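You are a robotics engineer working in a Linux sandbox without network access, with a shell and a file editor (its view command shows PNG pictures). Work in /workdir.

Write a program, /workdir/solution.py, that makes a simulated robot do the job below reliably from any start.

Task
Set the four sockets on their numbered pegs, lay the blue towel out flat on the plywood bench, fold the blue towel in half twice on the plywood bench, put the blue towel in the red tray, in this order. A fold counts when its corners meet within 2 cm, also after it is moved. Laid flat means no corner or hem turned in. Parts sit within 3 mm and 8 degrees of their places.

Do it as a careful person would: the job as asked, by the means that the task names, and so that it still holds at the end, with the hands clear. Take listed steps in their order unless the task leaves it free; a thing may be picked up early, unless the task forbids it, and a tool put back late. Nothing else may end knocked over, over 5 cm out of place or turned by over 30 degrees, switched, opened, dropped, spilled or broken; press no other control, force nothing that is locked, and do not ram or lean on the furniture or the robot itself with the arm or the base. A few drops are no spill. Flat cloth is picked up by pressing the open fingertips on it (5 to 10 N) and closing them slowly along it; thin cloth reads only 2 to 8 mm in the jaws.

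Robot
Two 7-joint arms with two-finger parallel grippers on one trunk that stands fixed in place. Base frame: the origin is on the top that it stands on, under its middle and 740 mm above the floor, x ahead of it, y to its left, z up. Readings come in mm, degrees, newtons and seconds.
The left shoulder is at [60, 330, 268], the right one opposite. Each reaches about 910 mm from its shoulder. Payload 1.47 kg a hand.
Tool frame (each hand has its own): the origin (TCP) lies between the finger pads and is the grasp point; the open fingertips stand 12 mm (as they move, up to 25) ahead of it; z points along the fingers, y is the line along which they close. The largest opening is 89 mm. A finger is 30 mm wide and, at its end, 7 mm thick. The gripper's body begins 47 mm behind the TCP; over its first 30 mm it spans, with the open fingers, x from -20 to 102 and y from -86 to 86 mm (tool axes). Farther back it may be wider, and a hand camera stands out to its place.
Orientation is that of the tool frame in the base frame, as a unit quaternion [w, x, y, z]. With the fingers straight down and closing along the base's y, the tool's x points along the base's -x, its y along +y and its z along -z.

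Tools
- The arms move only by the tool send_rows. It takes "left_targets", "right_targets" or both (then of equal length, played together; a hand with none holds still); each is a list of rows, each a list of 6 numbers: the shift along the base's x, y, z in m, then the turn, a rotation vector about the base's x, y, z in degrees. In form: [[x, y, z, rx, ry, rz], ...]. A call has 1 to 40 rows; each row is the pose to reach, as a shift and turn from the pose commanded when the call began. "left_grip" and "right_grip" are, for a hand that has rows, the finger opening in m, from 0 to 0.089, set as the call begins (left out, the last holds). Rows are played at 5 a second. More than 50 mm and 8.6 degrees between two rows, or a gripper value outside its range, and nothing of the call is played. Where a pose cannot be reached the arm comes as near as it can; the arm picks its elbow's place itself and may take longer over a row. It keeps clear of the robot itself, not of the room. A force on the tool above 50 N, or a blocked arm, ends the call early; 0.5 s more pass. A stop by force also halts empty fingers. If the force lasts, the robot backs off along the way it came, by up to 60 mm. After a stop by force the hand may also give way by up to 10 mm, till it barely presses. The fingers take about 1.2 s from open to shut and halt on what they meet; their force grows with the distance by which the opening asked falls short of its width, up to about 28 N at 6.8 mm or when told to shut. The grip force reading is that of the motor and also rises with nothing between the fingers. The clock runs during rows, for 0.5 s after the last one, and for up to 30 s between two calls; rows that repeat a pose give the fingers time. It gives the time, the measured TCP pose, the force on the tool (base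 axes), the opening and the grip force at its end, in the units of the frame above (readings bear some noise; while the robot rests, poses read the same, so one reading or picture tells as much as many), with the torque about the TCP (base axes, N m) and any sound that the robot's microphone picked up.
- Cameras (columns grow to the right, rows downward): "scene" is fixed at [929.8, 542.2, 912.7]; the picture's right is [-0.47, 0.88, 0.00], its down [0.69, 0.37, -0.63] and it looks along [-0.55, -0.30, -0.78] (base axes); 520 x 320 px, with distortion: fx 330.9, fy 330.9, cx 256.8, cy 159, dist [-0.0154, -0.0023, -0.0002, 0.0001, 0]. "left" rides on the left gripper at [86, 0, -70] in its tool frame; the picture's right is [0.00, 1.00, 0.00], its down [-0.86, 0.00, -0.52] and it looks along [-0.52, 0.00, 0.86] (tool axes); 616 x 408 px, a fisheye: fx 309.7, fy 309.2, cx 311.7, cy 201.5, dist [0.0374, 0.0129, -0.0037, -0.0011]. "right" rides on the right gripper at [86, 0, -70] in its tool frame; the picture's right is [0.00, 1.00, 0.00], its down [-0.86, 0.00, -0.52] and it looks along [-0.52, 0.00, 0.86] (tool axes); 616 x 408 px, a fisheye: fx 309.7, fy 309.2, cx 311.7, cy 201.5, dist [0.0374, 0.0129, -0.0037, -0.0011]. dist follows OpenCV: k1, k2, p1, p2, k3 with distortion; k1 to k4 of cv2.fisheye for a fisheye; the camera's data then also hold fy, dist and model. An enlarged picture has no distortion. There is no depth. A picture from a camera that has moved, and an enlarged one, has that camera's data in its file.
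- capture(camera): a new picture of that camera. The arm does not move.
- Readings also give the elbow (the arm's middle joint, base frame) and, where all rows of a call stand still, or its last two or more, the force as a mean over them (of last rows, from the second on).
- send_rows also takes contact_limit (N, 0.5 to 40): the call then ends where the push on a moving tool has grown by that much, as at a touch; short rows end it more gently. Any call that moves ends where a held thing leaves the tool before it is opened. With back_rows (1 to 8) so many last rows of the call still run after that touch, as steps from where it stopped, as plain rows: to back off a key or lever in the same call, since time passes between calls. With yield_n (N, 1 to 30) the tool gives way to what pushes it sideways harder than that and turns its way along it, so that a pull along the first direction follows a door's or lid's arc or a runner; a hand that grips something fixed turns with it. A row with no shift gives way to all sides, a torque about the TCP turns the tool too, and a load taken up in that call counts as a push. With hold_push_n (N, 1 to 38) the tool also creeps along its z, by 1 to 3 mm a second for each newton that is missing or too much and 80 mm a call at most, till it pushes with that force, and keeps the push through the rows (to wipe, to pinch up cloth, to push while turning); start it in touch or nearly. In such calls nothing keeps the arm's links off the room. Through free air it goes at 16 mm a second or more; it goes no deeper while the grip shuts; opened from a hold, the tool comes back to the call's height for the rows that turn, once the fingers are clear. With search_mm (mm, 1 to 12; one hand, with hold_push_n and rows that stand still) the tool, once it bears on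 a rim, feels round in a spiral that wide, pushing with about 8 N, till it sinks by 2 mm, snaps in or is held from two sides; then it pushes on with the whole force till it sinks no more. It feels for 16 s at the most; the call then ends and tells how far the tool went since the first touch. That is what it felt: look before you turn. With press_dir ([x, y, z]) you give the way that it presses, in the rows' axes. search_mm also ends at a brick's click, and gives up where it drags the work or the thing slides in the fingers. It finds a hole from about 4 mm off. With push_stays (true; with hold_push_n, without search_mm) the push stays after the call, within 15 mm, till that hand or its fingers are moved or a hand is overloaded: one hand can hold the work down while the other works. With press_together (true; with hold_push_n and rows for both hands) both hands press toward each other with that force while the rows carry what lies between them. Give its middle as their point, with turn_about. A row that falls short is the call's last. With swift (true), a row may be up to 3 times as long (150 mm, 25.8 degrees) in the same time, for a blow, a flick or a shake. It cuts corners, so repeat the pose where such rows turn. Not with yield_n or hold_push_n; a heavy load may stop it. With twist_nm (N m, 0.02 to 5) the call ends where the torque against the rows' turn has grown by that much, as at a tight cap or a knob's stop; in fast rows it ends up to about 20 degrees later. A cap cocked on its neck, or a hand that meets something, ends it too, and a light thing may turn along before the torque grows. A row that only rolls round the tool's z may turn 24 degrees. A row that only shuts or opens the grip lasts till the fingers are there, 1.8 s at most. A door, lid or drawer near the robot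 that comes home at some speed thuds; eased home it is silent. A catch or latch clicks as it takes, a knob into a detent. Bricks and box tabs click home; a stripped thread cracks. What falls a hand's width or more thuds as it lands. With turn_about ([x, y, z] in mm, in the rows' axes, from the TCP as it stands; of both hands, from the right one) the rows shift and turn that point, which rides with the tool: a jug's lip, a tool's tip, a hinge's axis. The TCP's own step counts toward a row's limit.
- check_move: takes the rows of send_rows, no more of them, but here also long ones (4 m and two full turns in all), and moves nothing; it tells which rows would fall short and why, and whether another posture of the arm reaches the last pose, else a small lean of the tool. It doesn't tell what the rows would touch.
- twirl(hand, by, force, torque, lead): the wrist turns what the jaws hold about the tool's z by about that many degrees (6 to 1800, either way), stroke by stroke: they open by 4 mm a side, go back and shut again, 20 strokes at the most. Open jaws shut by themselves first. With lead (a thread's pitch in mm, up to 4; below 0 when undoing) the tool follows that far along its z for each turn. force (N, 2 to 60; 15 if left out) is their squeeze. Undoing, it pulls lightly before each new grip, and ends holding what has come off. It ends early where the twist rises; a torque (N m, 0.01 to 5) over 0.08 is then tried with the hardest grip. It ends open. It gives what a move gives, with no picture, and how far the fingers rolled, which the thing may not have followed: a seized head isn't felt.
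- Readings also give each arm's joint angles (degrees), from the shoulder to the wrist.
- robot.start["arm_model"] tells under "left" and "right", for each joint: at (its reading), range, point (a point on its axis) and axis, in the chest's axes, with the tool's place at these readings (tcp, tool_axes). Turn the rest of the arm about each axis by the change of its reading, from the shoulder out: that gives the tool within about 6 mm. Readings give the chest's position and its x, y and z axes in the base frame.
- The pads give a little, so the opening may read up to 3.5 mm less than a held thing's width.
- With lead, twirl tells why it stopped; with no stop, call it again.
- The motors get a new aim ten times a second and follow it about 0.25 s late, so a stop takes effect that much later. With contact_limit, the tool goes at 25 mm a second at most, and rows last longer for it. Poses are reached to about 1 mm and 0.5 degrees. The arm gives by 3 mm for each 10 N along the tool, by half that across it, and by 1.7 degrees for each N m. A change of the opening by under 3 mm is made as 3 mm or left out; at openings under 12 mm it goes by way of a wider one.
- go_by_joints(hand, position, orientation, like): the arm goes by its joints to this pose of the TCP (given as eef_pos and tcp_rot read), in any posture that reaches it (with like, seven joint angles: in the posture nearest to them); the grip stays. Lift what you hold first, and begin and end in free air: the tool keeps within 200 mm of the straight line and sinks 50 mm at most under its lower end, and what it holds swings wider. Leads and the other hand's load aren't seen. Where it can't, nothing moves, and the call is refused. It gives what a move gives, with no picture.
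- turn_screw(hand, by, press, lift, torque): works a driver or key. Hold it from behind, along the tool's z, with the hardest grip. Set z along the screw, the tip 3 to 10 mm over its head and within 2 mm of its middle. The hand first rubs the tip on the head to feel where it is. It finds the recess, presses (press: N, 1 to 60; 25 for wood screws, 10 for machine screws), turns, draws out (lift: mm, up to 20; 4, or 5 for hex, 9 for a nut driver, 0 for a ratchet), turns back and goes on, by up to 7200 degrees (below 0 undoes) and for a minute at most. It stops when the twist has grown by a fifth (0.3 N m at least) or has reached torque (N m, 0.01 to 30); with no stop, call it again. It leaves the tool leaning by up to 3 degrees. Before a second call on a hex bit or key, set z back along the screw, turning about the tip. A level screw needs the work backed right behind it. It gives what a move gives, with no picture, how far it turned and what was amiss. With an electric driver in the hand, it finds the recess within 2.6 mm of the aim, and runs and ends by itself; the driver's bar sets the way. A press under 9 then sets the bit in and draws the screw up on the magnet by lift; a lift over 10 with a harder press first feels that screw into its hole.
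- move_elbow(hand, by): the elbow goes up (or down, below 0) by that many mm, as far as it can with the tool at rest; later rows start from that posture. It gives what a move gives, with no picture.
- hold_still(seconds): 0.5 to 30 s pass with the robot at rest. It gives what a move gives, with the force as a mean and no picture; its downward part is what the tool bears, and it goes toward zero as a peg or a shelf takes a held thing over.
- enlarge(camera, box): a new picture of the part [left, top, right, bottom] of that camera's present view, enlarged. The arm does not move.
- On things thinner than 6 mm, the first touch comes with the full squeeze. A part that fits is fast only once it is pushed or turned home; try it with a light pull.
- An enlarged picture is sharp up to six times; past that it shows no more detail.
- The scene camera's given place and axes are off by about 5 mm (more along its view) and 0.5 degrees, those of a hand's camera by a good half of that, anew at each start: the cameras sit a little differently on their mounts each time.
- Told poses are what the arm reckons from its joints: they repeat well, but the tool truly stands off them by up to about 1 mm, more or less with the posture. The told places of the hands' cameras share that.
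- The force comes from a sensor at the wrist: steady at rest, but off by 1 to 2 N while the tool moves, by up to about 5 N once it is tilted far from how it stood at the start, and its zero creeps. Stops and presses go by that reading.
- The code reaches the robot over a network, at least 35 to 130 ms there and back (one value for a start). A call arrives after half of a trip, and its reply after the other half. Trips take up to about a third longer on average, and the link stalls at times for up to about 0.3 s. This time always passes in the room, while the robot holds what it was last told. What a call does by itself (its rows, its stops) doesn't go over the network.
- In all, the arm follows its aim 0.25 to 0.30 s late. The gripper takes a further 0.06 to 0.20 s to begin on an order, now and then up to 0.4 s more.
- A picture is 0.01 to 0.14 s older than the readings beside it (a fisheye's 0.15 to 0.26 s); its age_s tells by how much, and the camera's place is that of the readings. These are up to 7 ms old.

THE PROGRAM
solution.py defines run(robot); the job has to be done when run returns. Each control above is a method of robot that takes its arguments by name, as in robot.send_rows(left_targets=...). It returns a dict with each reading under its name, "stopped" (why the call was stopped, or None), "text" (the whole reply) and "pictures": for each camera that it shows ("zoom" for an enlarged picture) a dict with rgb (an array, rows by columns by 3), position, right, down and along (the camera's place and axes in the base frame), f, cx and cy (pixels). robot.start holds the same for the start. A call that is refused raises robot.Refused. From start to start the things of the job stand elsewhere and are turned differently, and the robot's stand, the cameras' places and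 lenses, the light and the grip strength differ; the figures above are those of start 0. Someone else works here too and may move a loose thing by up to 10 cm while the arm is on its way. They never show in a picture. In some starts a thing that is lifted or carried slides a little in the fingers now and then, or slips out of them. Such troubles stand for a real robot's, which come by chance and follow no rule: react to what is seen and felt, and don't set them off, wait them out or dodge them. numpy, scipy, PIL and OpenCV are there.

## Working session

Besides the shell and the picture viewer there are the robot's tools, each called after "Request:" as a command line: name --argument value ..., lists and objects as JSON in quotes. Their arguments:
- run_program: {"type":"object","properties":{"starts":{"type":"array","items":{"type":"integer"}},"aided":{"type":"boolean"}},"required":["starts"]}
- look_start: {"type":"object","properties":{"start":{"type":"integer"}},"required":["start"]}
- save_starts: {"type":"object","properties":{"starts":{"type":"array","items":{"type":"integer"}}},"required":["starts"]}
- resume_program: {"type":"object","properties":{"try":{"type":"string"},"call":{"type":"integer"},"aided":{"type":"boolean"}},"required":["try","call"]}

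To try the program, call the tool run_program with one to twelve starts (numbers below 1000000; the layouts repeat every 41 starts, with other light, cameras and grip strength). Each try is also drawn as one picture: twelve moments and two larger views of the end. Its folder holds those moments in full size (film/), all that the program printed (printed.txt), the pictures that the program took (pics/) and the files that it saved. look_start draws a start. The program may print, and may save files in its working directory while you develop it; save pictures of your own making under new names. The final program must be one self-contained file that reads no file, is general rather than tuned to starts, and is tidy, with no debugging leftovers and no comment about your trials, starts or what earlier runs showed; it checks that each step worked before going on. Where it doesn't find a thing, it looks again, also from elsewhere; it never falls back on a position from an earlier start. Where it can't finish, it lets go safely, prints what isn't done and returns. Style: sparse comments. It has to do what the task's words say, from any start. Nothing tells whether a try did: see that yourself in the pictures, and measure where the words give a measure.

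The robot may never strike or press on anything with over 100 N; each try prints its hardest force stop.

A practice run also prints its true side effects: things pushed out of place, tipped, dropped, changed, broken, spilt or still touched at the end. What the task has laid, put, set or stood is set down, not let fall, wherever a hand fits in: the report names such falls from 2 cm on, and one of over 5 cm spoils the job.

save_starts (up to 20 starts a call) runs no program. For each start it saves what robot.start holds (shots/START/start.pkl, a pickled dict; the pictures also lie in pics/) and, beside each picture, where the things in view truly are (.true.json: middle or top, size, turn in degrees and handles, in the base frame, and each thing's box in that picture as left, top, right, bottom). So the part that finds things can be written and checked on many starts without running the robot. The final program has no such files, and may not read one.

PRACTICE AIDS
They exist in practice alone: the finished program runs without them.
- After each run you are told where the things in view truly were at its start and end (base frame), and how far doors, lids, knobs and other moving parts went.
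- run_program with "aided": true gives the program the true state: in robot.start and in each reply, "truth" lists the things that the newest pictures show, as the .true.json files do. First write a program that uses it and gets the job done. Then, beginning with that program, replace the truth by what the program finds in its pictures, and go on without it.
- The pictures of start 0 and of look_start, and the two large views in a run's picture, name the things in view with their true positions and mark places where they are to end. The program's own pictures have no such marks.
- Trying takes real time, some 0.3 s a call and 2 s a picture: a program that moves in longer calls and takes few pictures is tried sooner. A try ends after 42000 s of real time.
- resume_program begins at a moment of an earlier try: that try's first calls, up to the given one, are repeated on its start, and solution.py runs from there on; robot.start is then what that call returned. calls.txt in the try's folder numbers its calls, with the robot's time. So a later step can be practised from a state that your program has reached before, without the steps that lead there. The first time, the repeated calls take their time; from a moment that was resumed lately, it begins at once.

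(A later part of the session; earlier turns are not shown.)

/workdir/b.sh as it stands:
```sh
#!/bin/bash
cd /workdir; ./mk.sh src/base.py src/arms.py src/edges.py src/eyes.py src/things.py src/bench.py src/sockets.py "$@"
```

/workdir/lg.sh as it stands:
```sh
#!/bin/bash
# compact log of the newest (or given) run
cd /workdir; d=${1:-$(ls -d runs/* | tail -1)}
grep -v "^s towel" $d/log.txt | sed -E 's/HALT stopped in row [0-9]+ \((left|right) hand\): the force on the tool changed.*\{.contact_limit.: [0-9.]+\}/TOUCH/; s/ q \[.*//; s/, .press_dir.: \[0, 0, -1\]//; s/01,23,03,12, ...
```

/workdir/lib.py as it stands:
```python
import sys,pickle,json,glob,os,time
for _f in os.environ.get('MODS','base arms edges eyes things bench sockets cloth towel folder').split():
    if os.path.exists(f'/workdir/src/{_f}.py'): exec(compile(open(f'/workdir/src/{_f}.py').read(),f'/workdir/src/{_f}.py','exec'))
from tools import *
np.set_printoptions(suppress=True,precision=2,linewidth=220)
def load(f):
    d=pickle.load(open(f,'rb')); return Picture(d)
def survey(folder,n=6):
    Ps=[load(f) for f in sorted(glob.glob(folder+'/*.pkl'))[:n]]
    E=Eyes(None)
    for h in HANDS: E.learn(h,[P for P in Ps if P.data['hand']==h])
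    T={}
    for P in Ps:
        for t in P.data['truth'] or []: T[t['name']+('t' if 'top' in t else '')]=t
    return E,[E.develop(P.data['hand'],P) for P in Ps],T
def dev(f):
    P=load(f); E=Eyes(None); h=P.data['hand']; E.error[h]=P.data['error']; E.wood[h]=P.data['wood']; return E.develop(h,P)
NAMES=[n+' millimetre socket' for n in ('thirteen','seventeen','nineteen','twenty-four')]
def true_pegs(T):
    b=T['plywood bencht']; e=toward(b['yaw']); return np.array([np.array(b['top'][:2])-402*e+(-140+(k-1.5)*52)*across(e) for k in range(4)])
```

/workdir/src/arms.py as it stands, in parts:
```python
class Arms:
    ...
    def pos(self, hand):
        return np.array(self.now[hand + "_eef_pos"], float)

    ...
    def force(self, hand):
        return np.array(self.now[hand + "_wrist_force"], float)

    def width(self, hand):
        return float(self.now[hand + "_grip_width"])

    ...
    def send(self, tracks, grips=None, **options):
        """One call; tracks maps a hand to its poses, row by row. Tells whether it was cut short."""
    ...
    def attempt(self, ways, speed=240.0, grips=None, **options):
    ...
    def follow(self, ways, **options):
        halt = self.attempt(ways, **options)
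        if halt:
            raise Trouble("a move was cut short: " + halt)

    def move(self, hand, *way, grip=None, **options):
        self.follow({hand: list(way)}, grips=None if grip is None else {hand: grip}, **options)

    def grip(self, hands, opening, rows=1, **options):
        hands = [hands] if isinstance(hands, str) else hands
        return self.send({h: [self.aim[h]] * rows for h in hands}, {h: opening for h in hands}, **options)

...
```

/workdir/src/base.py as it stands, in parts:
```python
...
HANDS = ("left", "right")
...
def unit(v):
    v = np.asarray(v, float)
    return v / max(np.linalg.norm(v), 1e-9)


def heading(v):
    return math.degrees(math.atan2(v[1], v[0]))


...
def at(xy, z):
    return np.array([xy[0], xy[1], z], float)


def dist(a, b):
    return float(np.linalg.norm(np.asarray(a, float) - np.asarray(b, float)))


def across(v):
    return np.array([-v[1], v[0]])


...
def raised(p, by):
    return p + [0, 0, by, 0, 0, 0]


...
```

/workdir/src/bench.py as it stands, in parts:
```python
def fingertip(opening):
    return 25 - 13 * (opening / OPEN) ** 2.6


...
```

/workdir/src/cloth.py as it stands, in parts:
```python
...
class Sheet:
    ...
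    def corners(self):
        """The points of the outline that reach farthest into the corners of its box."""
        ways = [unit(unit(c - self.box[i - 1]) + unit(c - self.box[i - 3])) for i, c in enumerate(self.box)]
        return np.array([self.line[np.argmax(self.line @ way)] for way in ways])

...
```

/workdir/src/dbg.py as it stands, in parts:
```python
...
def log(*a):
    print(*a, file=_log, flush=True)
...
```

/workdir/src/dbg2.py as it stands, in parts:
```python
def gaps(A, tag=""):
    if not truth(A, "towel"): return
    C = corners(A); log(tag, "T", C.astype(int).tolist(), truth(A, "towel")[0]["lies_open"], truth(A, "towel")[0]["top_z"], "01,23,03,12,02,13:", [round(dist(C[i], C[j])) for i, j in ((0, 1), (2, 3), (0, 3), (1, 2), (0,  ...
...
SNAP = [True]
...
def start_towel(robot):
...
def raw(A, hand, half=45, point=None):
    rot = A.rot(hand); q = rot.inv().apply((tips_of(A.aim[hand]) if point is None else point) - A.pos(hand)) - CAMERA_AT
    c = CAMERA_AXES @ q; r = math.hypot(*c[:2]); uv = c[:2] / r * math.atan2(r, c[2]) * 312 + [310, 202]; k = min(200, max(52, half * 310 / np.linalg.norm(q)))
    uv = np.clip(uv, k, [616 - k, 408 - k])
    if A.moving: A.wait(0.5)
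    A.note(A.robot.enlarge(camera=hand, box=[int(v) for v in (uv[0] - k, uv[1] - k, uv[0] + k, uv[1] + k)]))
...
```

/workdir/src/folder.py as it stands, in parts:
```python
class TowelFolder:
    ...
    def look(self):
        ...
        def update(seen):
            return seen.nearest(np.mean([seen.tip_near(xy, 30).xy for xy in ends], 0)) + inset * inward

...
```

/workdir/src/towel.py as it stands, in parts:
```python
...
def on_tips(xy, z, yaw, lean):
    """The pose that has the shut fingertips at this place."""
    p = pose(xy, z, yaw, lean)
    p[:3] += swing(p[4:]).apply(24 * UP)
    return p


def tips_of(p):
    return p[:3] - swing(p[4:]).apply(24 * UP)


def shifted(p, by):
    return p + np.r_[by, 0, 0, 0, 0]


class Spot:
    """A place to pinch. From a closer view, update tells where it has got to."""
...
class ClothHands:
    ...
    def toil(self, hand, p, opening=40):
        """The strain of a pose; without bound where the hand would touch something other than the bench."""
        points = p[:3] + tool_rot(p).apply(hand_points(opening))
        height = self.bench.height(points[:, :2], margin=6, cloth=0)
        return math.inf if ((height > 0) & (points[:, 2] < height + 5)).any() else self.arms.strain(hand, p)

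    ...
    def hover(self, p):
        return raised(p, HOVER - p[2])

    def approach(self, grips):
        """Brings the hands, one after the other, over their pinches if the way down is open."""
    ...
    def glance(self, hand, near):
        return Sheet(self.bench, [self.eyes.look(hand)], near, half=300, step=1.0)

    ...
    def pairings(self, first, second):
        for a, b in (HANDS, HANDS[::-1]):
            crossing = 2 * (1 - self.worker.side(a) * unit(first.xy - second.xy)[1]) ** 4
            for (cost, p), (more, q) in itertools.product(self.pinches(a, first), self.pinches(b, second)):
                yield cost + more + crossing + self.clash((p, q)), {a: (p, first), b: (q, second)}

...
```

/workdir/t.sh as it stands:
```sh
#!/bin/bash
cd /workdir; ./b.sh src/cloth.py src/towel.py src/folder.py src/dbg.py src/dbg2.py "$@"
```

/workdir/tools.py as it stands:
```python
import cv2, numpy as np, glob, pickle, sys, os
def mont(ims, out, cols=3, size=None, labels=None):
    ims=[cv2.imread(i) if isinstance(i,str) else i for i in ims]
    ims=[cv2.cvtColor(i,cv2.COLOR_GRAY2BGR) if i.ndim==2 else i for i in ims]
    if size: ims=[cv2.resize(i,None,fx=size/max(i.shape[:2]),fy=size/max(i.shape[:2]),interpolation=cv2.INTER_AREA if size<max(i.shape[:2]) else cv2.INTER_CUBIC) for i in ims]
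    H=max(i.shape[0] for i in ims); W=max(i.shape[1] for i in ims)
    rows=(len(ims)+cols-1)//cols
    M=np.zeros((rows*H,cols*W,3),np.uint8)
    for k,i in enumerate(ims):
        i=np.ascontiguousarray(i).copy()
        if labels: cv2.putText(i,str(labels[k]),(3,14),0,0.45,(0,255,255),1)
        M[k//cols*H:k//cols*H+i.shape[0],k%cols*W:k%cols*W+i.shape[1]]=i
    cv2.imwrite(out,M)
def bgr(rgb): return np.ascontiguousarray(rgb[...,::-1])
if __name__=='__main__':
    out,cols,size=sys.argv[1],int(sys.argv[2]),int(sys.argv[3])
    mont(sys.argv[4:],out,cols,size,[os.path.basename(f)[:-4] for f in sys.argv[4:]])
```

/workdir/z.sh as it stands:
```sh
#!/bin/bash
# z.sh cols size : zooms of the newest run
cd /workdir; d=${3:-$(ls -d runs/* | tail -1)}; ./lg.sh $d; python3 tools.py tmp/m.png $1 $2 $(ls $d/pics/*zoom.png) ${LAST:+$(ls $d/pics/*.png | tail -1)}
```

View /workdir/tmp/m.png

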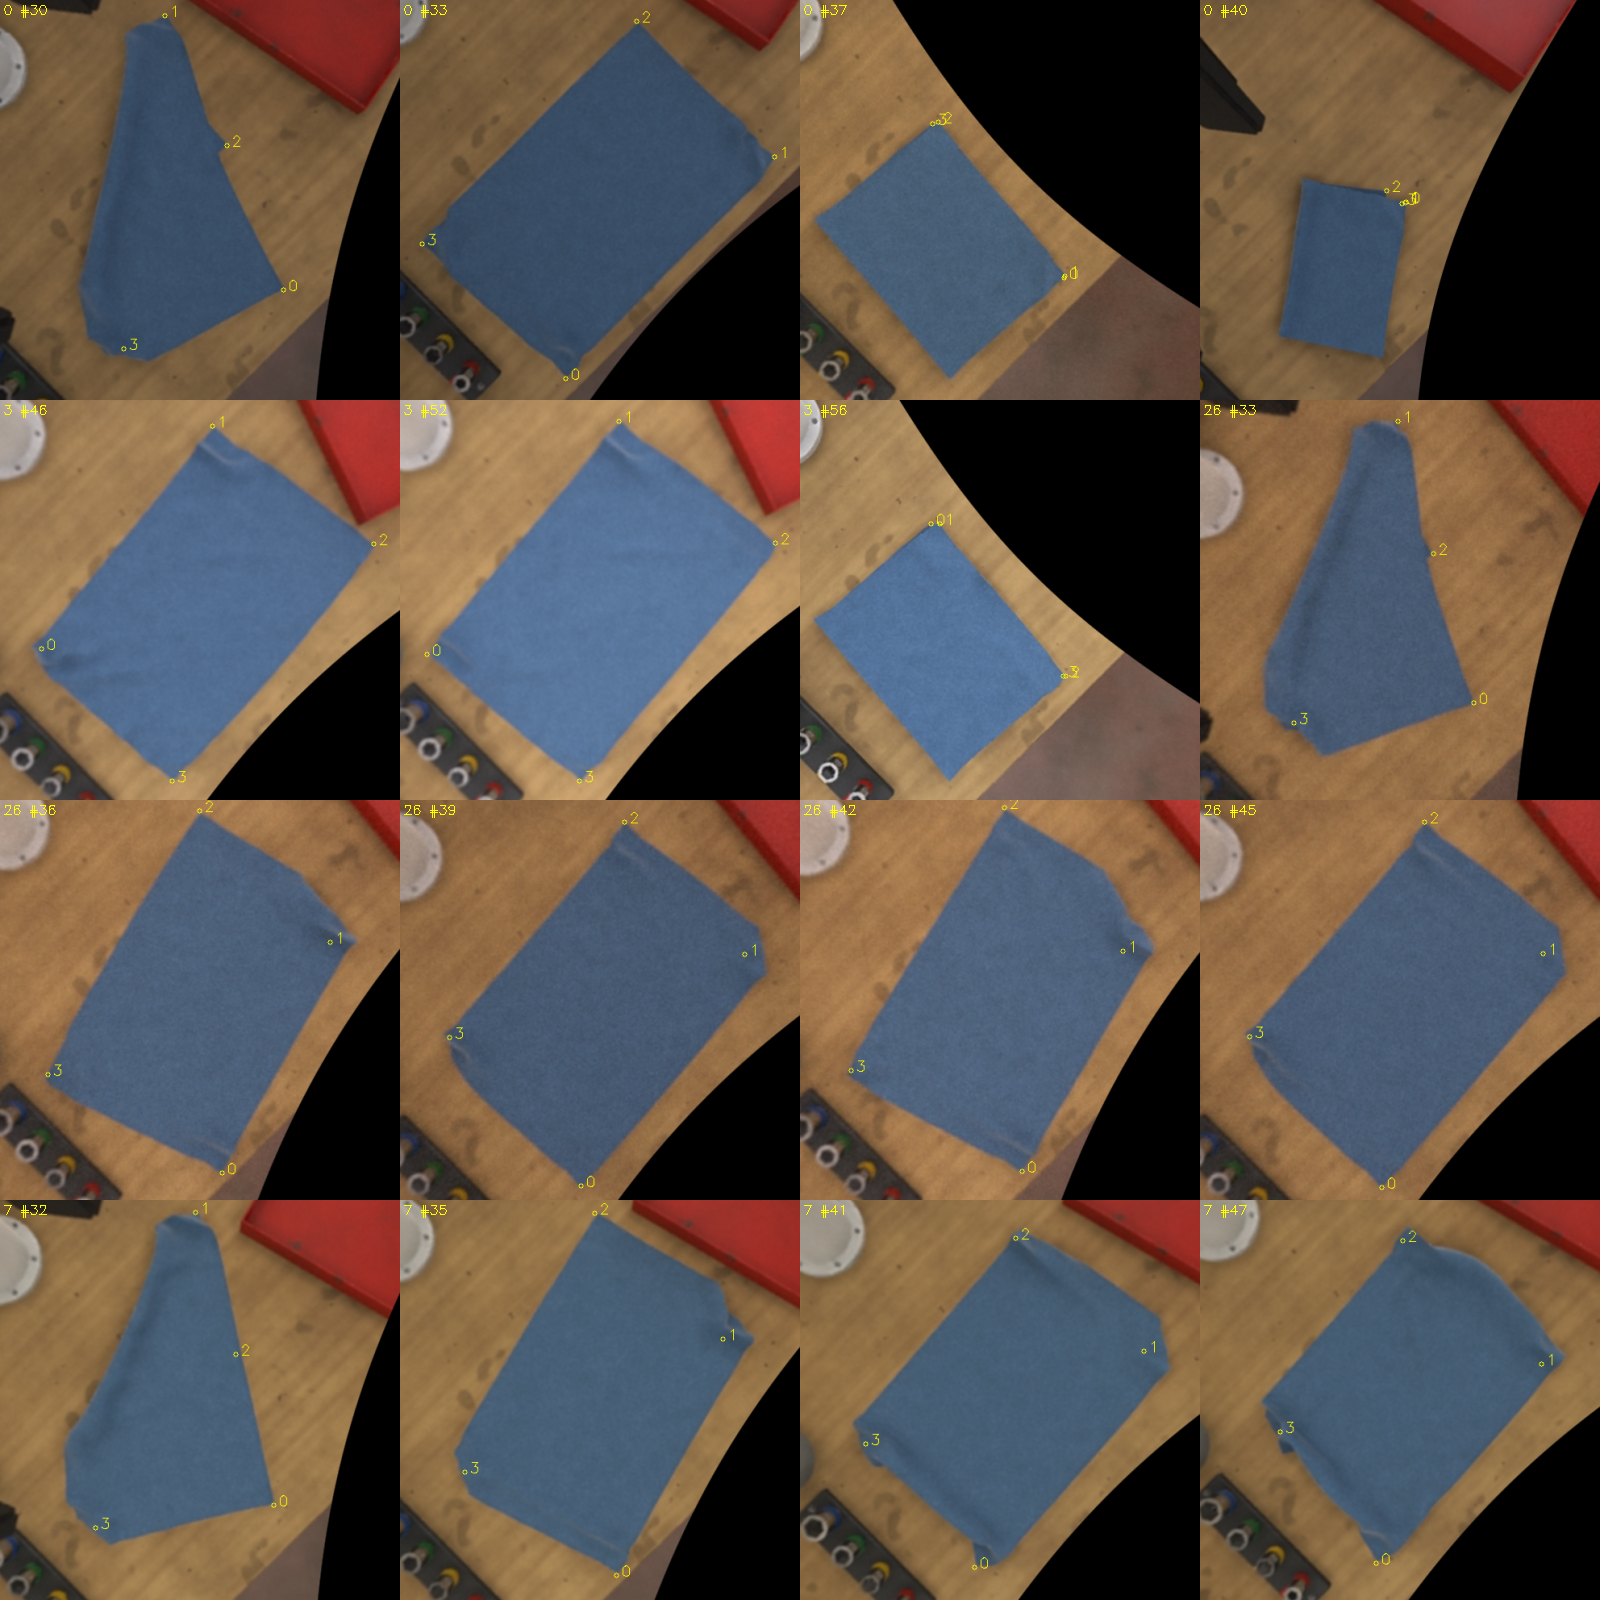

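```bash
cd /workdir && H=290 python3 looks.py 4 051_12:29,33 051_3:32,43 051_6:30,34 051_17:38,42 051_21:56,60 051_1:30,33,36 051_38:42,45,49
```

```text
(no output)
```

View /workdir/tmp/m.png

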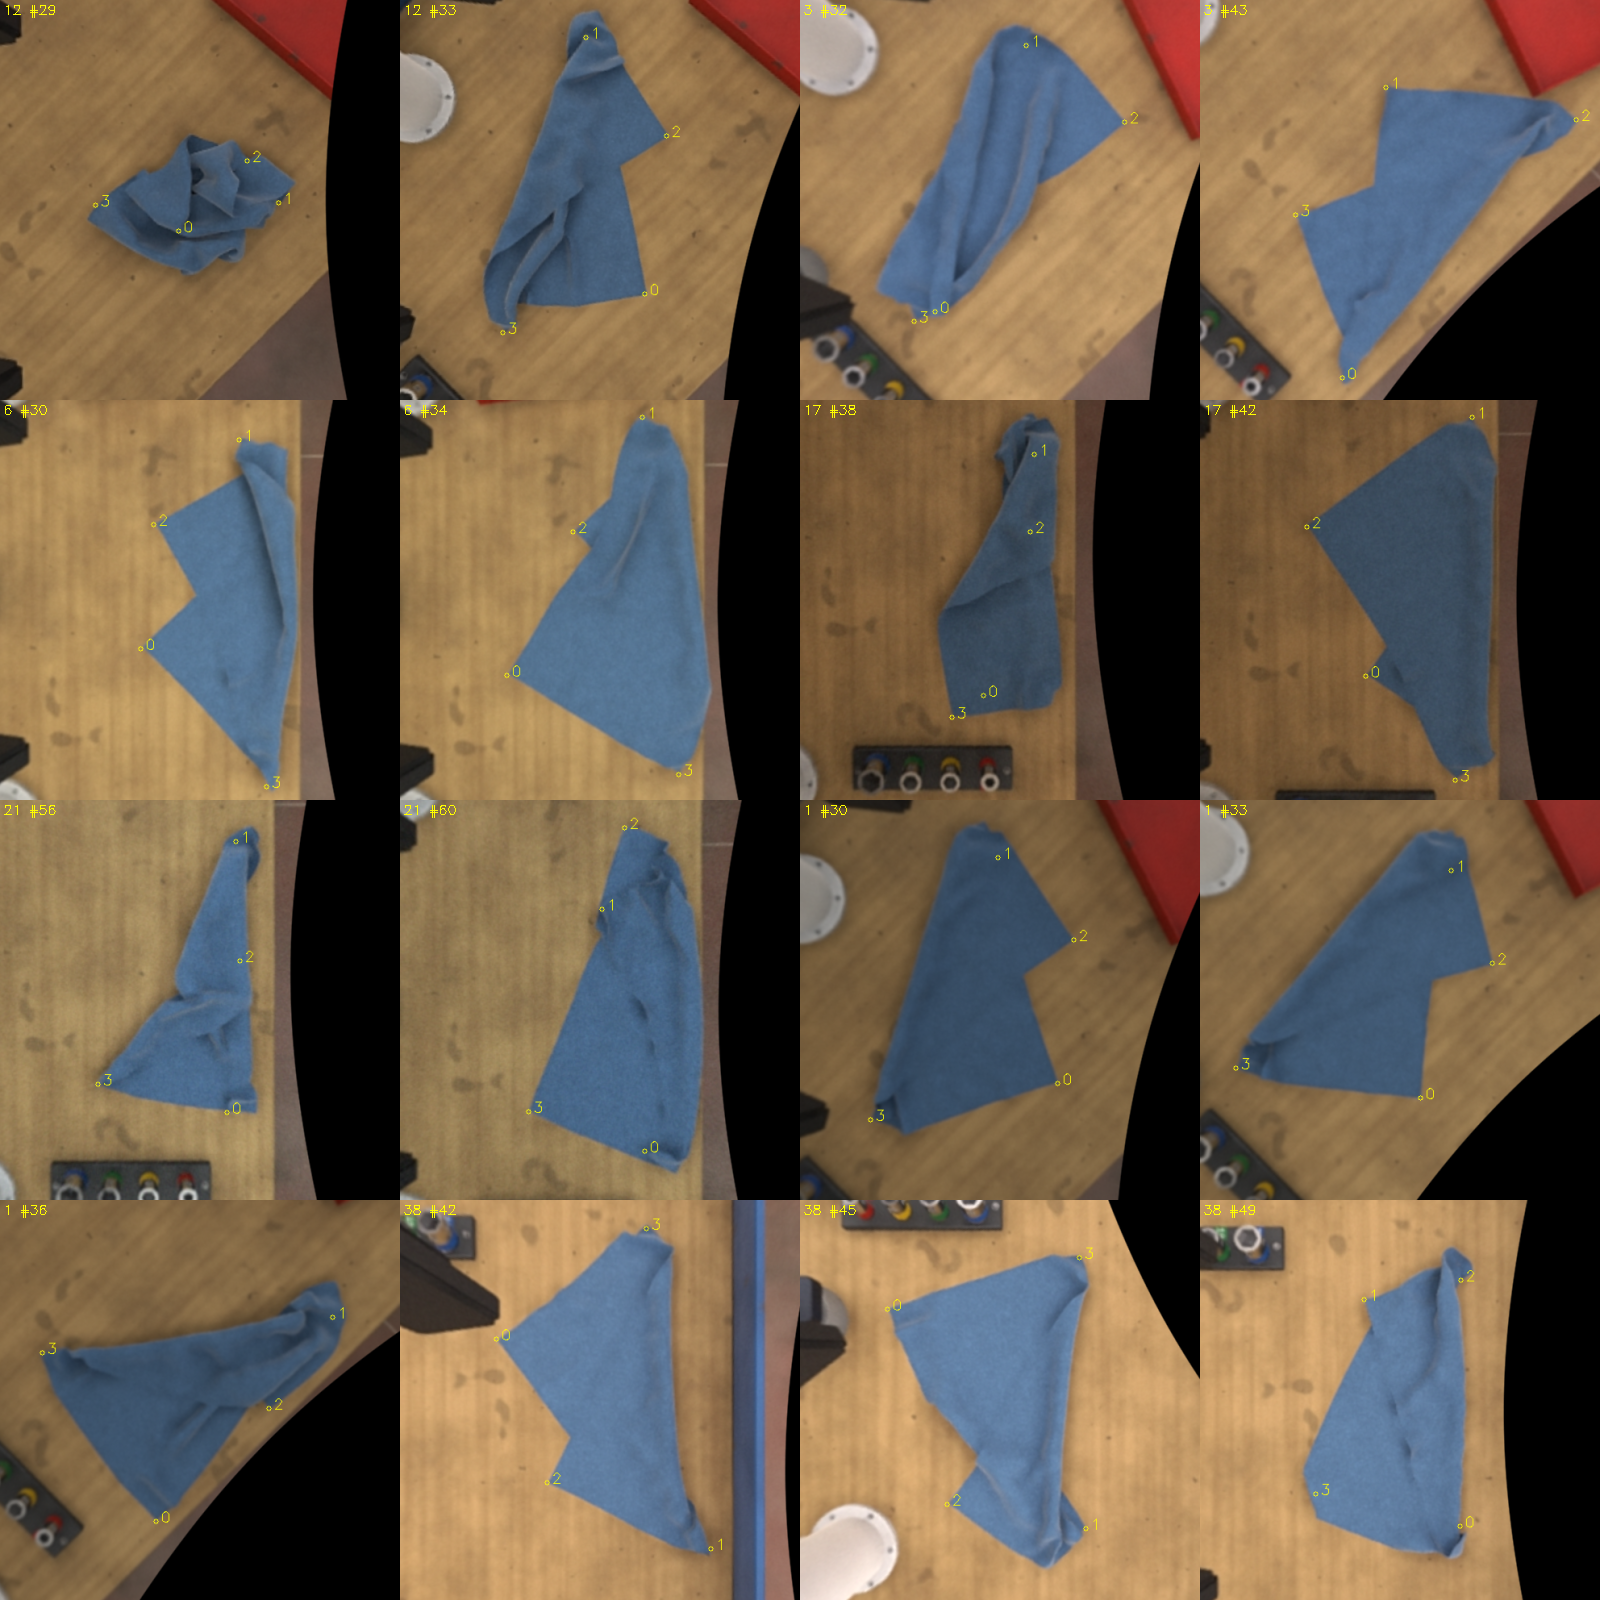

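```bash
cd /workdir && python3 - <<'E'
import re,glob,json,numpy as np
for d in sorted(glob.glob('runs/051*')):
    for l in open(d+'/log.txt'):
        m=re.match(r' ?T (\[\[.*?\]\]) ([\d.]+)',l)
        if m and float(m.group(2))>0.9:
            C=np.array(json.loads(m.group(1)),float)[:,:2]
            s=[round(np.linalg.norm(C[i]-C[(i+1)%4])) for i in range(4)]
            print(d[5:],m.group(2),s,np.array(json.loads(m.group(1)))[:,2])
E
grep -n "" runs/051_start3/calls.txt | sed -n 370,400p | cut -c1-110; ls runs | tail -8
```

```text
051_start0 0.97 [441, 281, 448, 285] [2 1 1 9]
051_start0 0.97 [444, 283, 449, 288] [1 2 1 7]
051_start2 0.94 [453, 260, 425, 293] [1 3 1 1]
051_start2 0.94 [453, 260, 425, 293] [1 3 1 1]
051_start2 0.94 [453, 260, 425, 293] [1 3 1 1]
051_start2 0.94 [453, 260, 425, 293] [1 3 1 1]
051_start2 0.94 [453, 260, 425, 293] [1 3 1 1]
051_start2 0.94 [453, 260, 425, 293] [1 3 1 1]
051_start2 0.94 [453, 260, 425, 293] [1 3 1 1]
051_start2 0.94 [453, 260, 425, 293] [1 3 1 1]
051_start2 0.94 [453, 260, 425, 293] [1 3 1 1]
051_start2 0.94 [453, 260, 425, 293] [1 3 1 1]
051_start2 0.94 [453, 260, 425, 293] [1 3 1 1]
051_start2 0.94 [453, 260, 425, 293] [1 3 1 1]
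051_start2 0.94 [453, 260, 425, 293] [1 3 1 1]
051_start2 0.94 [453, 260, 425, 293] [1 3 1 1]
051_start2 0.94 [453, 260, 425, 293] [1 3 1 1]
051_start2 0.94 [453, 260, 425, 293] [1 3 1 1]
051_start2 0.94 [453, 260, 425, 293] [1 3 1 1]
051_start2 0.94 [453, 260, 425, 293] [1 3 1 1]
051_start2 0.94 [453, 260, 425, 293] [1 3 1 1]
051_start26 0.95 [369, 269, 442, 289] [ 4  1  1 13]
051_start26 0.96 [411, 259, 403, 288] [4 1 5 2]
051_start26 0.95 [352, 270, 441, 288] [ 3  1  2 13]
051_start26 0.96 [412, 257, 402, 291] [3 1 5 1]
051_start26 0.95 [398, 253, 415, 288] [4 1 3 1]
051_start26 0.91 [358, 241, 425, 290] [ 2  1  1 14]
051_start26 0.96 [434, 277, 439, 278] [ 4 18  8  7]
051_start3 0.96 [407, 290, 450, 269] [1 6 1 1]
051_start3 0.98 [454, 286, 433, 283] [1 9 3 1]
051_start3 0.98 [437, 287, 447, 288] [1 7 1 3]
051_start3 0.98 [439, 288, 447, 288] [1 7 1 1]
051_start3 0.95 [448, 290, 387, 274] [11  1  1  1]
051_start38 0.91 [448, 241, 352, 279] [1 6 1 6]
051_start7 0.94 [376, 260, 419, 266] [1 1 1 1]
051_start7 0.95 [377, 261, 418, 263] [1 1 1 1]
051_start7 0.95 [371, 267, 406, 256] [1 1 4 1]
370:370 583.4 s send_rows
371:371 585.0 s send_rows
372:372 590.8 s send_rows
373:373 593.9 s send_rows
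374:374 595.2 s send_rows
375:375 596.3 s send_rows
376:376 596.5 s enlarge
377:377 596.7 s check_move
378:378 596.9 s check_move
379:379 599.3 s send_rows
380:380 600.4 s hold_still
381:381 605.1 s send_rows
382:382 606.6 s send_rows
383:383 608.0 s send_rows
384:384 613.7 s send_rows
385:385 613.8 s check_move
386:386 617.4 s send_rows
387:387 618.6 s hold_still
388:388 618.7 s capture
389:389 618.9 s check_move
390:390 621.4 s send_rows
391:391 626.2 s send_rows
392:392 627.4 s hold_still
393:393 627.5 s capture
394:394 628.5 s send_rows
395:395 630.6 s send_rows
396:396 632.2 s send_rows
397:397 634.9 s send_rows
398:398 636.0 s hold_still
399:399 636.1 s capture
400:400 637.1 s send_rows
051_start6
051_start7
052_start0
053_start0
054_start0
055_start0
056_start0
057_start0
```

```bash
cd /workdir && cat > exp/e36.py <<'E'
def square(sheet, xy, n, e):
    """corner near xy whose sides run along n and e"""
    local = (sheet.line - xy) @ np.array([n, e]).T
    near = abs(local).max(1) < 60
    return xy + n * local[near & (abs(local[:, 1] - 24) < 14), 0].min() + e * local[near & (abs(local[:, 0] - 28) < 18), 1].min()
def mom(A, h, tag): log("   ", tag, h[0], A.pos(h), "F", A.force(h), "M", np.array(A.now[h + "_moment"]) * 100, "w", A.width(h))
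def scoop3(A, P, n, O):
    for h in P:
        A.move(h, raised(P[h], 14)); A.attempt({h: [raised(P[h], -5)]}, contact_limit=4); mom(A, h, "touch")
        P[h] = raised(A.aim[h], -PRESS)
    A.follow({h: [P[h]] for h in P})
    for h in P: mom(A, h, "press")
    for o in (*np.linspace(O, 12, 6)[1:], 0):
        A.send({h: [raised(shifted(P[h], (O - max(o, 6)) / 2 * n), fingertip(o) - fingertip(O))] for h in P}, {h: o for h in P})
        for h in P: mom(A, h, f"o{o:.0f}")
    for k in range(2):
        jam = [h for h in P if A.width(h) > 5.8]
        if jam: A.grip(jam, 20); A.grip(jam, 0); log("reclosed", [A.width(h) for h in jam])
def run(robot):
    F = start_towel(robot); A = F.arms; H = F.hands; SNAP[0] = False
    s = F.look(); C = s.corners(); T0 = corners(A)[:, :2]
    O = BITE + MARGIN; opts = []
    for i, j, i2, j2 in ((0, 3, 1, 2), (1, 2, 0, 3)):
        n = unit(C[i2] + C[j2] - C[i] - C[j]); e = across(n); e *= np.sign(e @ (C[j] - C[i]))
        def spot(c, c2, d, n=n):
            off = (BITE - O / 2) * n + SIDE * d; c = square(s, c, n, d)
            sp = Spot(c + off, heading(n), lambda seen: square(seen, c, n, d) + off, layers=4, thinnest=1.0); sp.opening = O
            sp.span = square(s, c2, -n, d) - c; sp.n = n; sp.c = c; sp.off = off
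            return sp
        for cost, g in H.pairings(spot(C[i], C[i2], e), spot(C[j], C[j2], -e)):
            if all(abs(p[4:]).sum() < 1 for p, _ in g.values()):
                opts.append((cost + sum(H.toil(h, shifted(p, 255 * n)) for h, (p, sp) in g.items()), g))
    opts = sorted((o for o in opts if o[0] < 1e9), key=lambda o: o[0]); log("opts", [round(o[0], 1) for o in opts])
    for _, g in opts:
        if H.approach(g): break
    P = {}
    for h, (p, sp) in g.items():
        xy = sp.update(H.glance(h, p)); n = sp.n
        log("RES corner", h, (xy - sp.off).round(1), "overhead", sp.c.round(1), "true rel (n,e)", [((t - xy + sp.off) @ np.array([n, across(n)]).T).round() for t in T0 if dist(t, xy) < 60], "span", sp.span @ np.array([n, across(n)]).T)
        P[h] = shifted(p, xy - sp.xy) + np.r_[0, 0, 0, 0, TILT * n]
    A.follow({h: [H.hover(P[h])] for h in HANDS})
    scoop3(A, P, n, O)
    start = {h: A.aim[h].copy() for h in HANDS}; T = {h: tips_of(start[h])[:2] for h in HANDS}
    for h in HANDS: raw(A, h)
    side = np.mean([g[h][1].span for h in HANDS], 0) @ across(n) * across(n)
    D = {h: (g[h][1].span @ n - 2 * BITE + EXTRA) * n + side for h in HANDS}
    def st(u, z, lean, more=0): return {h: [on_tips(T[h] + u * D[h] + more * n, z, start[h][3], -lean * n)] for h in HANDS}
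    for u, z, lean in ((0.08, 35, 0), (0.26, 72, 0), (0.5, 85, LEAN / 2), (0.74, 70, LEAN), (0.92, 35, LEAN), (1, ZEND, LEAN)):
        A.follow(st(u, z, lean), speed=110)
        if u in (0.5, 1):
            if u == 1:
                for h in HANDS: raw(A, h, 60)
            gaps(A, f"RES u{u}")
    H.holding = set(); A.grip(HANDS, GAP)
    for h in HANDS: raw(A, h, 60)
    A.follow(st(1, ZS, LEAN, GAP / 2 + BITE - 9), speed=50)
    for h in HANDS: raw(A, h, 60)
    gaps(A, "RES swept")
    if PAT:
        A.follow(st(1, ZS, 0, GAP / 2 + BITE - 9), speed=50)
        for h in HANDS: A.attempt({h: [raised(A.aim[h], -14)]}, contact_limit=6)
    A.follow({h: [raised(A.aim[h], 60)] for h in HANDS}, speed=100)
    for h in HANDS: raw(A, h, 60, at(tips_of(A.aim[h]), 0))
    gaps(A, "RES end")
    F.creases = [n, n]; F.look()
E
cat > tmp/v.py <<'E'
BITE, MARGIN, SIDE, TILT, PRESS = 42, 13, 16, 3, 2
EXTRA, LEAN, ZEND, GAP, ZS, PAT = 4, 0, 9, 28, 8, 1
E
./t.sh tmp/v.py exp/e36.py; grep -n "" runs/051_start0/calls.txt | sed -n 232,238p
```

```text
232:232 387.5 s check_move
233:233 391.1 s send_rows
234:234 392.2 s hold_still
235:235 392.2 s capture
236:236 392.4 s check_move
237:237 394.0 s send_rows
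238:238 398.8 s send_rows
```

Request:
resume_program --try "051_start0" --call 235 --aided true

```text
start 0: the program ran to its end; ended at 477 s after 73 calls; force stops 0; side effects: none; picture: runs/058_start0/film.png
truly, at the start (base frame, mm): thirteen millimetre socket middle [221.0, 5.0, 19.0], turned 171.0 degrees; seventeen millimetre socket middle [188.0, -43.0, 19.0], turned -121.0 degrees; nineteen millimetre socket middle [294.0, -32.0, 19.0], turned 137.0 degrees; twenty-four millimetre socket middle [128.0, 136.0, 19.0], turned -59.0 degrees; blue towel middle [443.0, 139.0, 16.0], its own corners [[408.0, 83.0, 1.0], [549.0, 162.0, 1.0], [514.0, 208.0, 23.0], [303.0, 75.0, 1.0]], 28% lying open; plywood bench top [318.0, 247.0, 0.0], turned 45.0 degrees; red tray top [542.0, 450.0, 4.0], turned 56.0 degrees; red tray middle [542.0, 450.0, 15.0], turned 56.0 degrees
truly, at the end (base frame, mm): thirteen millimetre socket middle [188.0, -191.0, 31.0], turned 135.0 degrees; seventeen millimetre socket middle [152.0, -154.0, 31.0], turned -135.0 degrees; nineteen millimetre socket middle [114.0, -117.0, 31.0], turned 136.0 degrees; twenty-four millimetre socket middle [78.0, -81.0, 31.0], turned 47.0 degrees; blue towel middle [345.0, -52.0, 4.0], its own corners [[474.0, -40.0, 1.0], [478.0, -41.0, 4.0], [473.0, -33.0, 5.0], [461.0, -28.0, 19.0]], 26% lying open; plywood bench top [318.0, 247.0, 0.0], turned 45.0 degrees; red tray top [542.0, 450.0, 4.0], turned 56.0 degrees
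```

```bash
cd /workdir && G="RES|opts|touch|press|  ?o[0-9]|reclosed|LOOK|^ ?T " TAIL=50 LAST=1 ./z.sh 4 400
```

```text
[415.5 #7] LOOK Sheet(area 50.0 box 300x227 hid 0 ([ 308. -180.] a85 f4) ([471. -35.] a96 f5) ([292. 184.] a89 f6) ([116. 49.] a86 f5)) misfit [91, 5, 53]
 T [[472, -38, 1], [474, -36, 3], [290, 187, 4], [282, 185, 1]] 0.5 13.0 [3, 9, 293, 289, 289, 293]
opts [np.float64(7.0), np.float64(7.8), np.float64(14.0), np.float64(15.3), np.float64(15.9), np.float64(22.2), np.float64(23.6)]
RES corner right [110.5 42.8] overhead [113.9 45.7] true rel (n,e) [] span [297.9 2. ]
RES corner left [287.1 190.3] overhead [289.8 189.7] true rel (n,e) [array([4., 0.]), array([ 1., -7.])] span [293.3 0.2]
 touch r [131.9 41.4 23.5] F [-0.8 0.4 -0.3] M [ 4. -10. 0.] w 54.8
 touch l [283.6 169.8 23.4] F [ 1.3 -0.5 0.8] M [ 4. 16. -1.] w 54.8
 press r [131.3 42. 23.2] F [-1.2 -0.4 2.5] M [ 5. -3. 2.] w 55.1
 press l [283.7 169.7 23.2] F [ 0.2 -0.2 5.3] M [12. 30. 0.] w 55.1
 o46 r [134.3 39.1 24.4] F [-1. 0.1 4. ] M [ 9. -1. -1.] w 46.4
 o46 l [285.6 166.9 24.5] F [-1.9 0.7 6.7] M [14. 25. -1.] w 46.7
 o38 r [137.1 36.1 25.1] F [-2.4 1.3 2.9] M [13. -8. 1.] w 38.1
 o38 l [289.2 162.3 25.5] F [1.5 0. 3.7] M [ 2. 14. -1.] w 38.1
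 o29 r [140.7 31.6 25.5] F [-0.4 0.4 2. ] M [ -1. -13. 0.] w 28.1
 o29 l [291.8 159.7 26. ] F [ 0. -0.1 4.4] M [ 0. 12. -3.] w 28.4
 o21 r [143.2 28.5 26. ] F [-1. 0.9 2. ] M [ -2. -14. 0.] w 18.1
 o21 l [294.9 155.7 26.4] F [ 0. -0.4 5.1] M [ 0. 9. -2.] w 18.4
 o12 r [146.5 24.7 26. ] F [-0.7 0.2 1.7] M [ -2. -13. 0.] w 12.7
 o12 l [297.6 153. 26.7] F [0. 0.1 4.5] M [ 1. 14. -2.] w 11.1
 o0 r [147.5 23.3 26.1] F [-1.1 0.5 1.9] M [ -1. -13. -1.] w 10.8
 o0 l [299.5 150.7 26.6] F [-0.3 1.1 6.1] M [ 5. 12. -2.] w 9.2
reclosed [11.6, 3.2]
reclosed [11.1]
RES u0.5 T [[473, -39, 1], [475, -37, 3], [379, 77, 112], [375, 74, 83]] 0.31 112.0 [3, 29, 171, 185, 186, 169]
RES u1 T [[473, -39, 1], [476, -39, 3], [449, -6, 39], [445, -9, 10]] 0.26 39.0 [4, 29, 42, 56, 56, 44]
RES swept T [[474, -40, 1], [478, -40, 3], [473, -33, 4], [466, -33, 6]] 0.26 17.0 [4, 7, 12, 9, 8, 14]
RES end T [[474, -40, 1], [478, -41, 4], [473, -33, 5], [461, -28, 19]] 0.26 19.0 [5, 19, 25, 9, 8, 26]
[476.6 #10] LOOK Sheet(area 25.6 box 233x150 hid 0 ([ 307. -181.] a88 f4) ([475. -39.] a93 f3) ([384. 74.] a87 f6) ([213. -73.] a92 f4)) misfit [136, 54, 6]
 T [[474, -40, 1], [478, -41, 4], [473, -33, 5], [461, -28, 19]] 0.26 19.0 [5, 19, 25, 9, 8, 26]
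```

View /workdir/tmp/m.png

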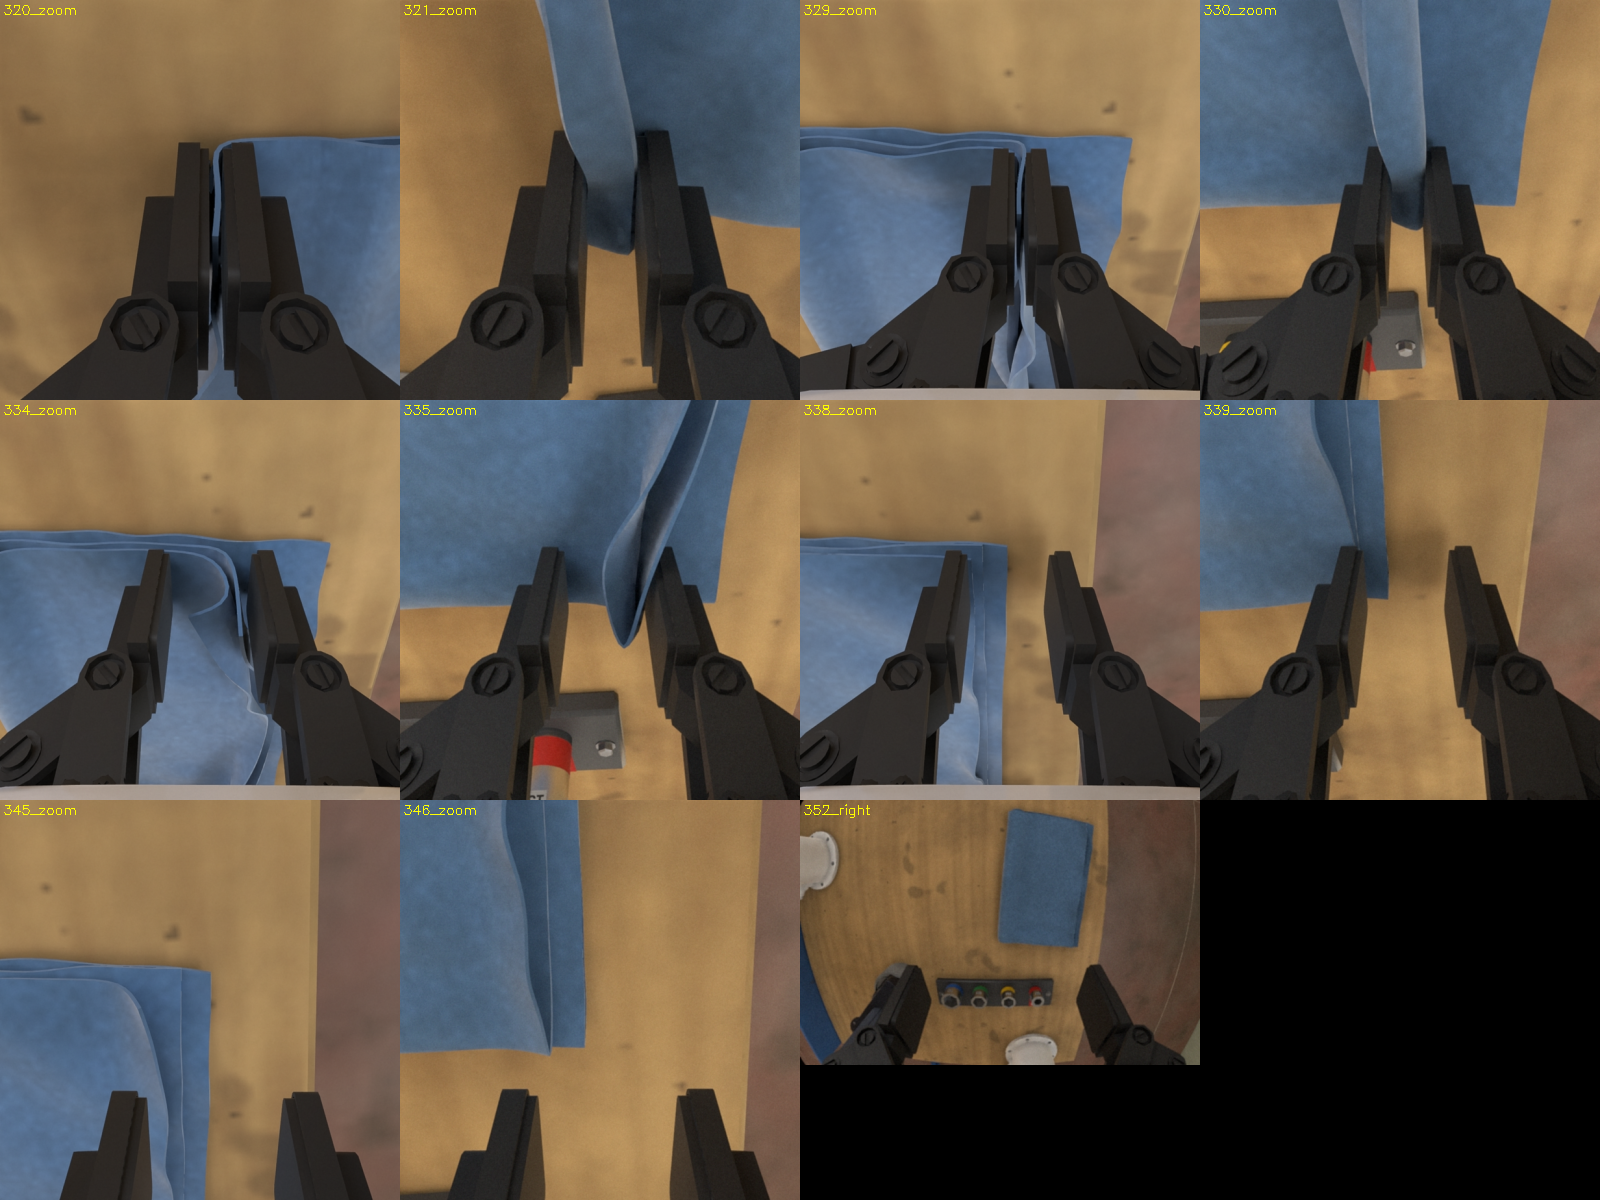

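```bash
cd /workdir && python3 - <<'E'
s=open('exp/e36.py').read()
s=s.replace("off = (BITE - O / 2) * n + SIDE * d;","off = (BITE - O / 2) * n + (SIDE if min(dist(c, t) for t in T0) < 50 else SIDE2) * d;")
s=s.replace('for h in P: mom(A, h, f"o{o:.0f}")','pass')
open('exp/e36.py','w').write(s)
E
cat > tmp/v.py <<'E'
BITE, MARGIN, SIDE, SIDE2, TILT, PRESS = 42, 13, 70, 35, 3, 2
EXTRA, LEAN, ZEND, GAP, ZS, PAT = 9, 0, 9, 28, 8, 1
E
./t.sh tmp/v.py exp/e36.py
```

```text
(no output)
```

Request:
resume_program --try "051_start0" --call 235 --aided true

```text
start 0: the program crashed; ended at 456 s after 55 calls; force stops 0; side effects: shop towel is still touched; picture: runs/059_start0/film.png
truly, at the start (base frame, mm): thirteen millimetre socket middle [221.0, 5.0, 19.0], turned 171.0 degrees; seventeen millimetre socket middle [188.0, -43.0, 19.0], turned -121.0 degrees; nineteen millimetre socket middle [294.0, -32.0, 19.0], turned 137.0 degrees; twenty-four millimetre socket middle [128.0, 136.0, 19.0], turned -59.0 degrees; blue towel middle [443.0, 139.0, 16.0], its own corners [[408.0, 83.0, 1.0], [549.0, 162.0, 1.0], [514.0, 208.0, 23.0], [303.0, 75.0, 1.0]], 28% lying open; plywood bench top [318.0, 247.0, 0.0], turned 45.0 degrees; red tray top [542.0, 450.0, 4.0], turned 56.0 degrees; red tray middle [542.0, 450.0, 15.0], turned 56.0 degrees
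truly, at the end (base frame, mm): thirteen millimetre socket middle [188.0, -191.0, 31.0], turned 135.0 degrees; seventeen millimetre socket middle [152.0, -154.0, 31.0], turned -135.0 degrees; nineteen millimetre socket middle [114.0, -117.0, 31.0], turned 136.0 degrees; twenty-four millimetre socket middle [78.0, -81.0, 31.0], turned 47.0 degrees; blue towel middle [211.0, 66.0, 6.0], its own corners [[286.0, -1.0, 1.0], [285.0, 1.0, 4.0], [282.0, 196.0, 1.0], [277.0, 195.0, 1.0]], 28% lying open; plywood bench top [318.0, 247.0, 0.0], turned 45.0 degrees; red tray top [542.0, 450.0, 4.0], turned 56.0 degrees; red tray middle [542.0, 450.0, 15.0], turned 56.0 degrees
Traceback (most recent call last):
  File "solution.py", line 2138, in run
    A.follow(st(1, ZS, LEAN, GAP / 2 + BITE - 9), speed=50)
    ~~~~~~~~^^^^^^^^^^^^^^^^^^^^^^^^^^^^^^^^^^^^^^^^^^^^^^^
  File "solution.py", line 364, in follow
    raise Trouble("a move was cut short: " + halt)
<run_path>.Trouble: a move was cut short: right hand out of reach, approached as far as the arm can
```

```bash
cd /workdir && G="RES|opts|\{'left': 0|reclosed|LOOK" TAIL=50 LAST=1 ./z.sh 4 400
```

```text
[415.6 #7] LOOK Sheet(area 50.0 box 300x226 hid 0 ([ 308. -180.] a87 f3) ([472. -34.] a97 f4) ([291. 185.] a90 f5) ([116. 48.] a85 f4)) misfit [91, 5, 52]
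opts [np.float64(17.4), np.float64(17.5), np.float64(17.6), np.float64(17.7), np.float64(24.6), np.float64(26.0), np.float64(32.4), np.float64(33.0)]
RES corner right [ 302.7 -185.2] overhead [ 306.4 -181.6] true rel (n,e) [] span [298.4 1.7]
RES corner left [476.3 -35.6] overhead [477.8 -35.6] true rel (n,e) [] span [294.3 0.7]
reclosed [4.1]
RES u0.5 T [[367, -73, 1], [369, -74, 3], [297, 178, 4], [288, 177, 1]] 0.36 98.0 [3, 10, 262, 262, 261, 264]
RES u1 T [[315, -16, 1], [314, -15, 4], [298, 177, 1], [293, 176, 1]] 0.29 29.0 [3, 5, 193, 193, 194, 192]
```

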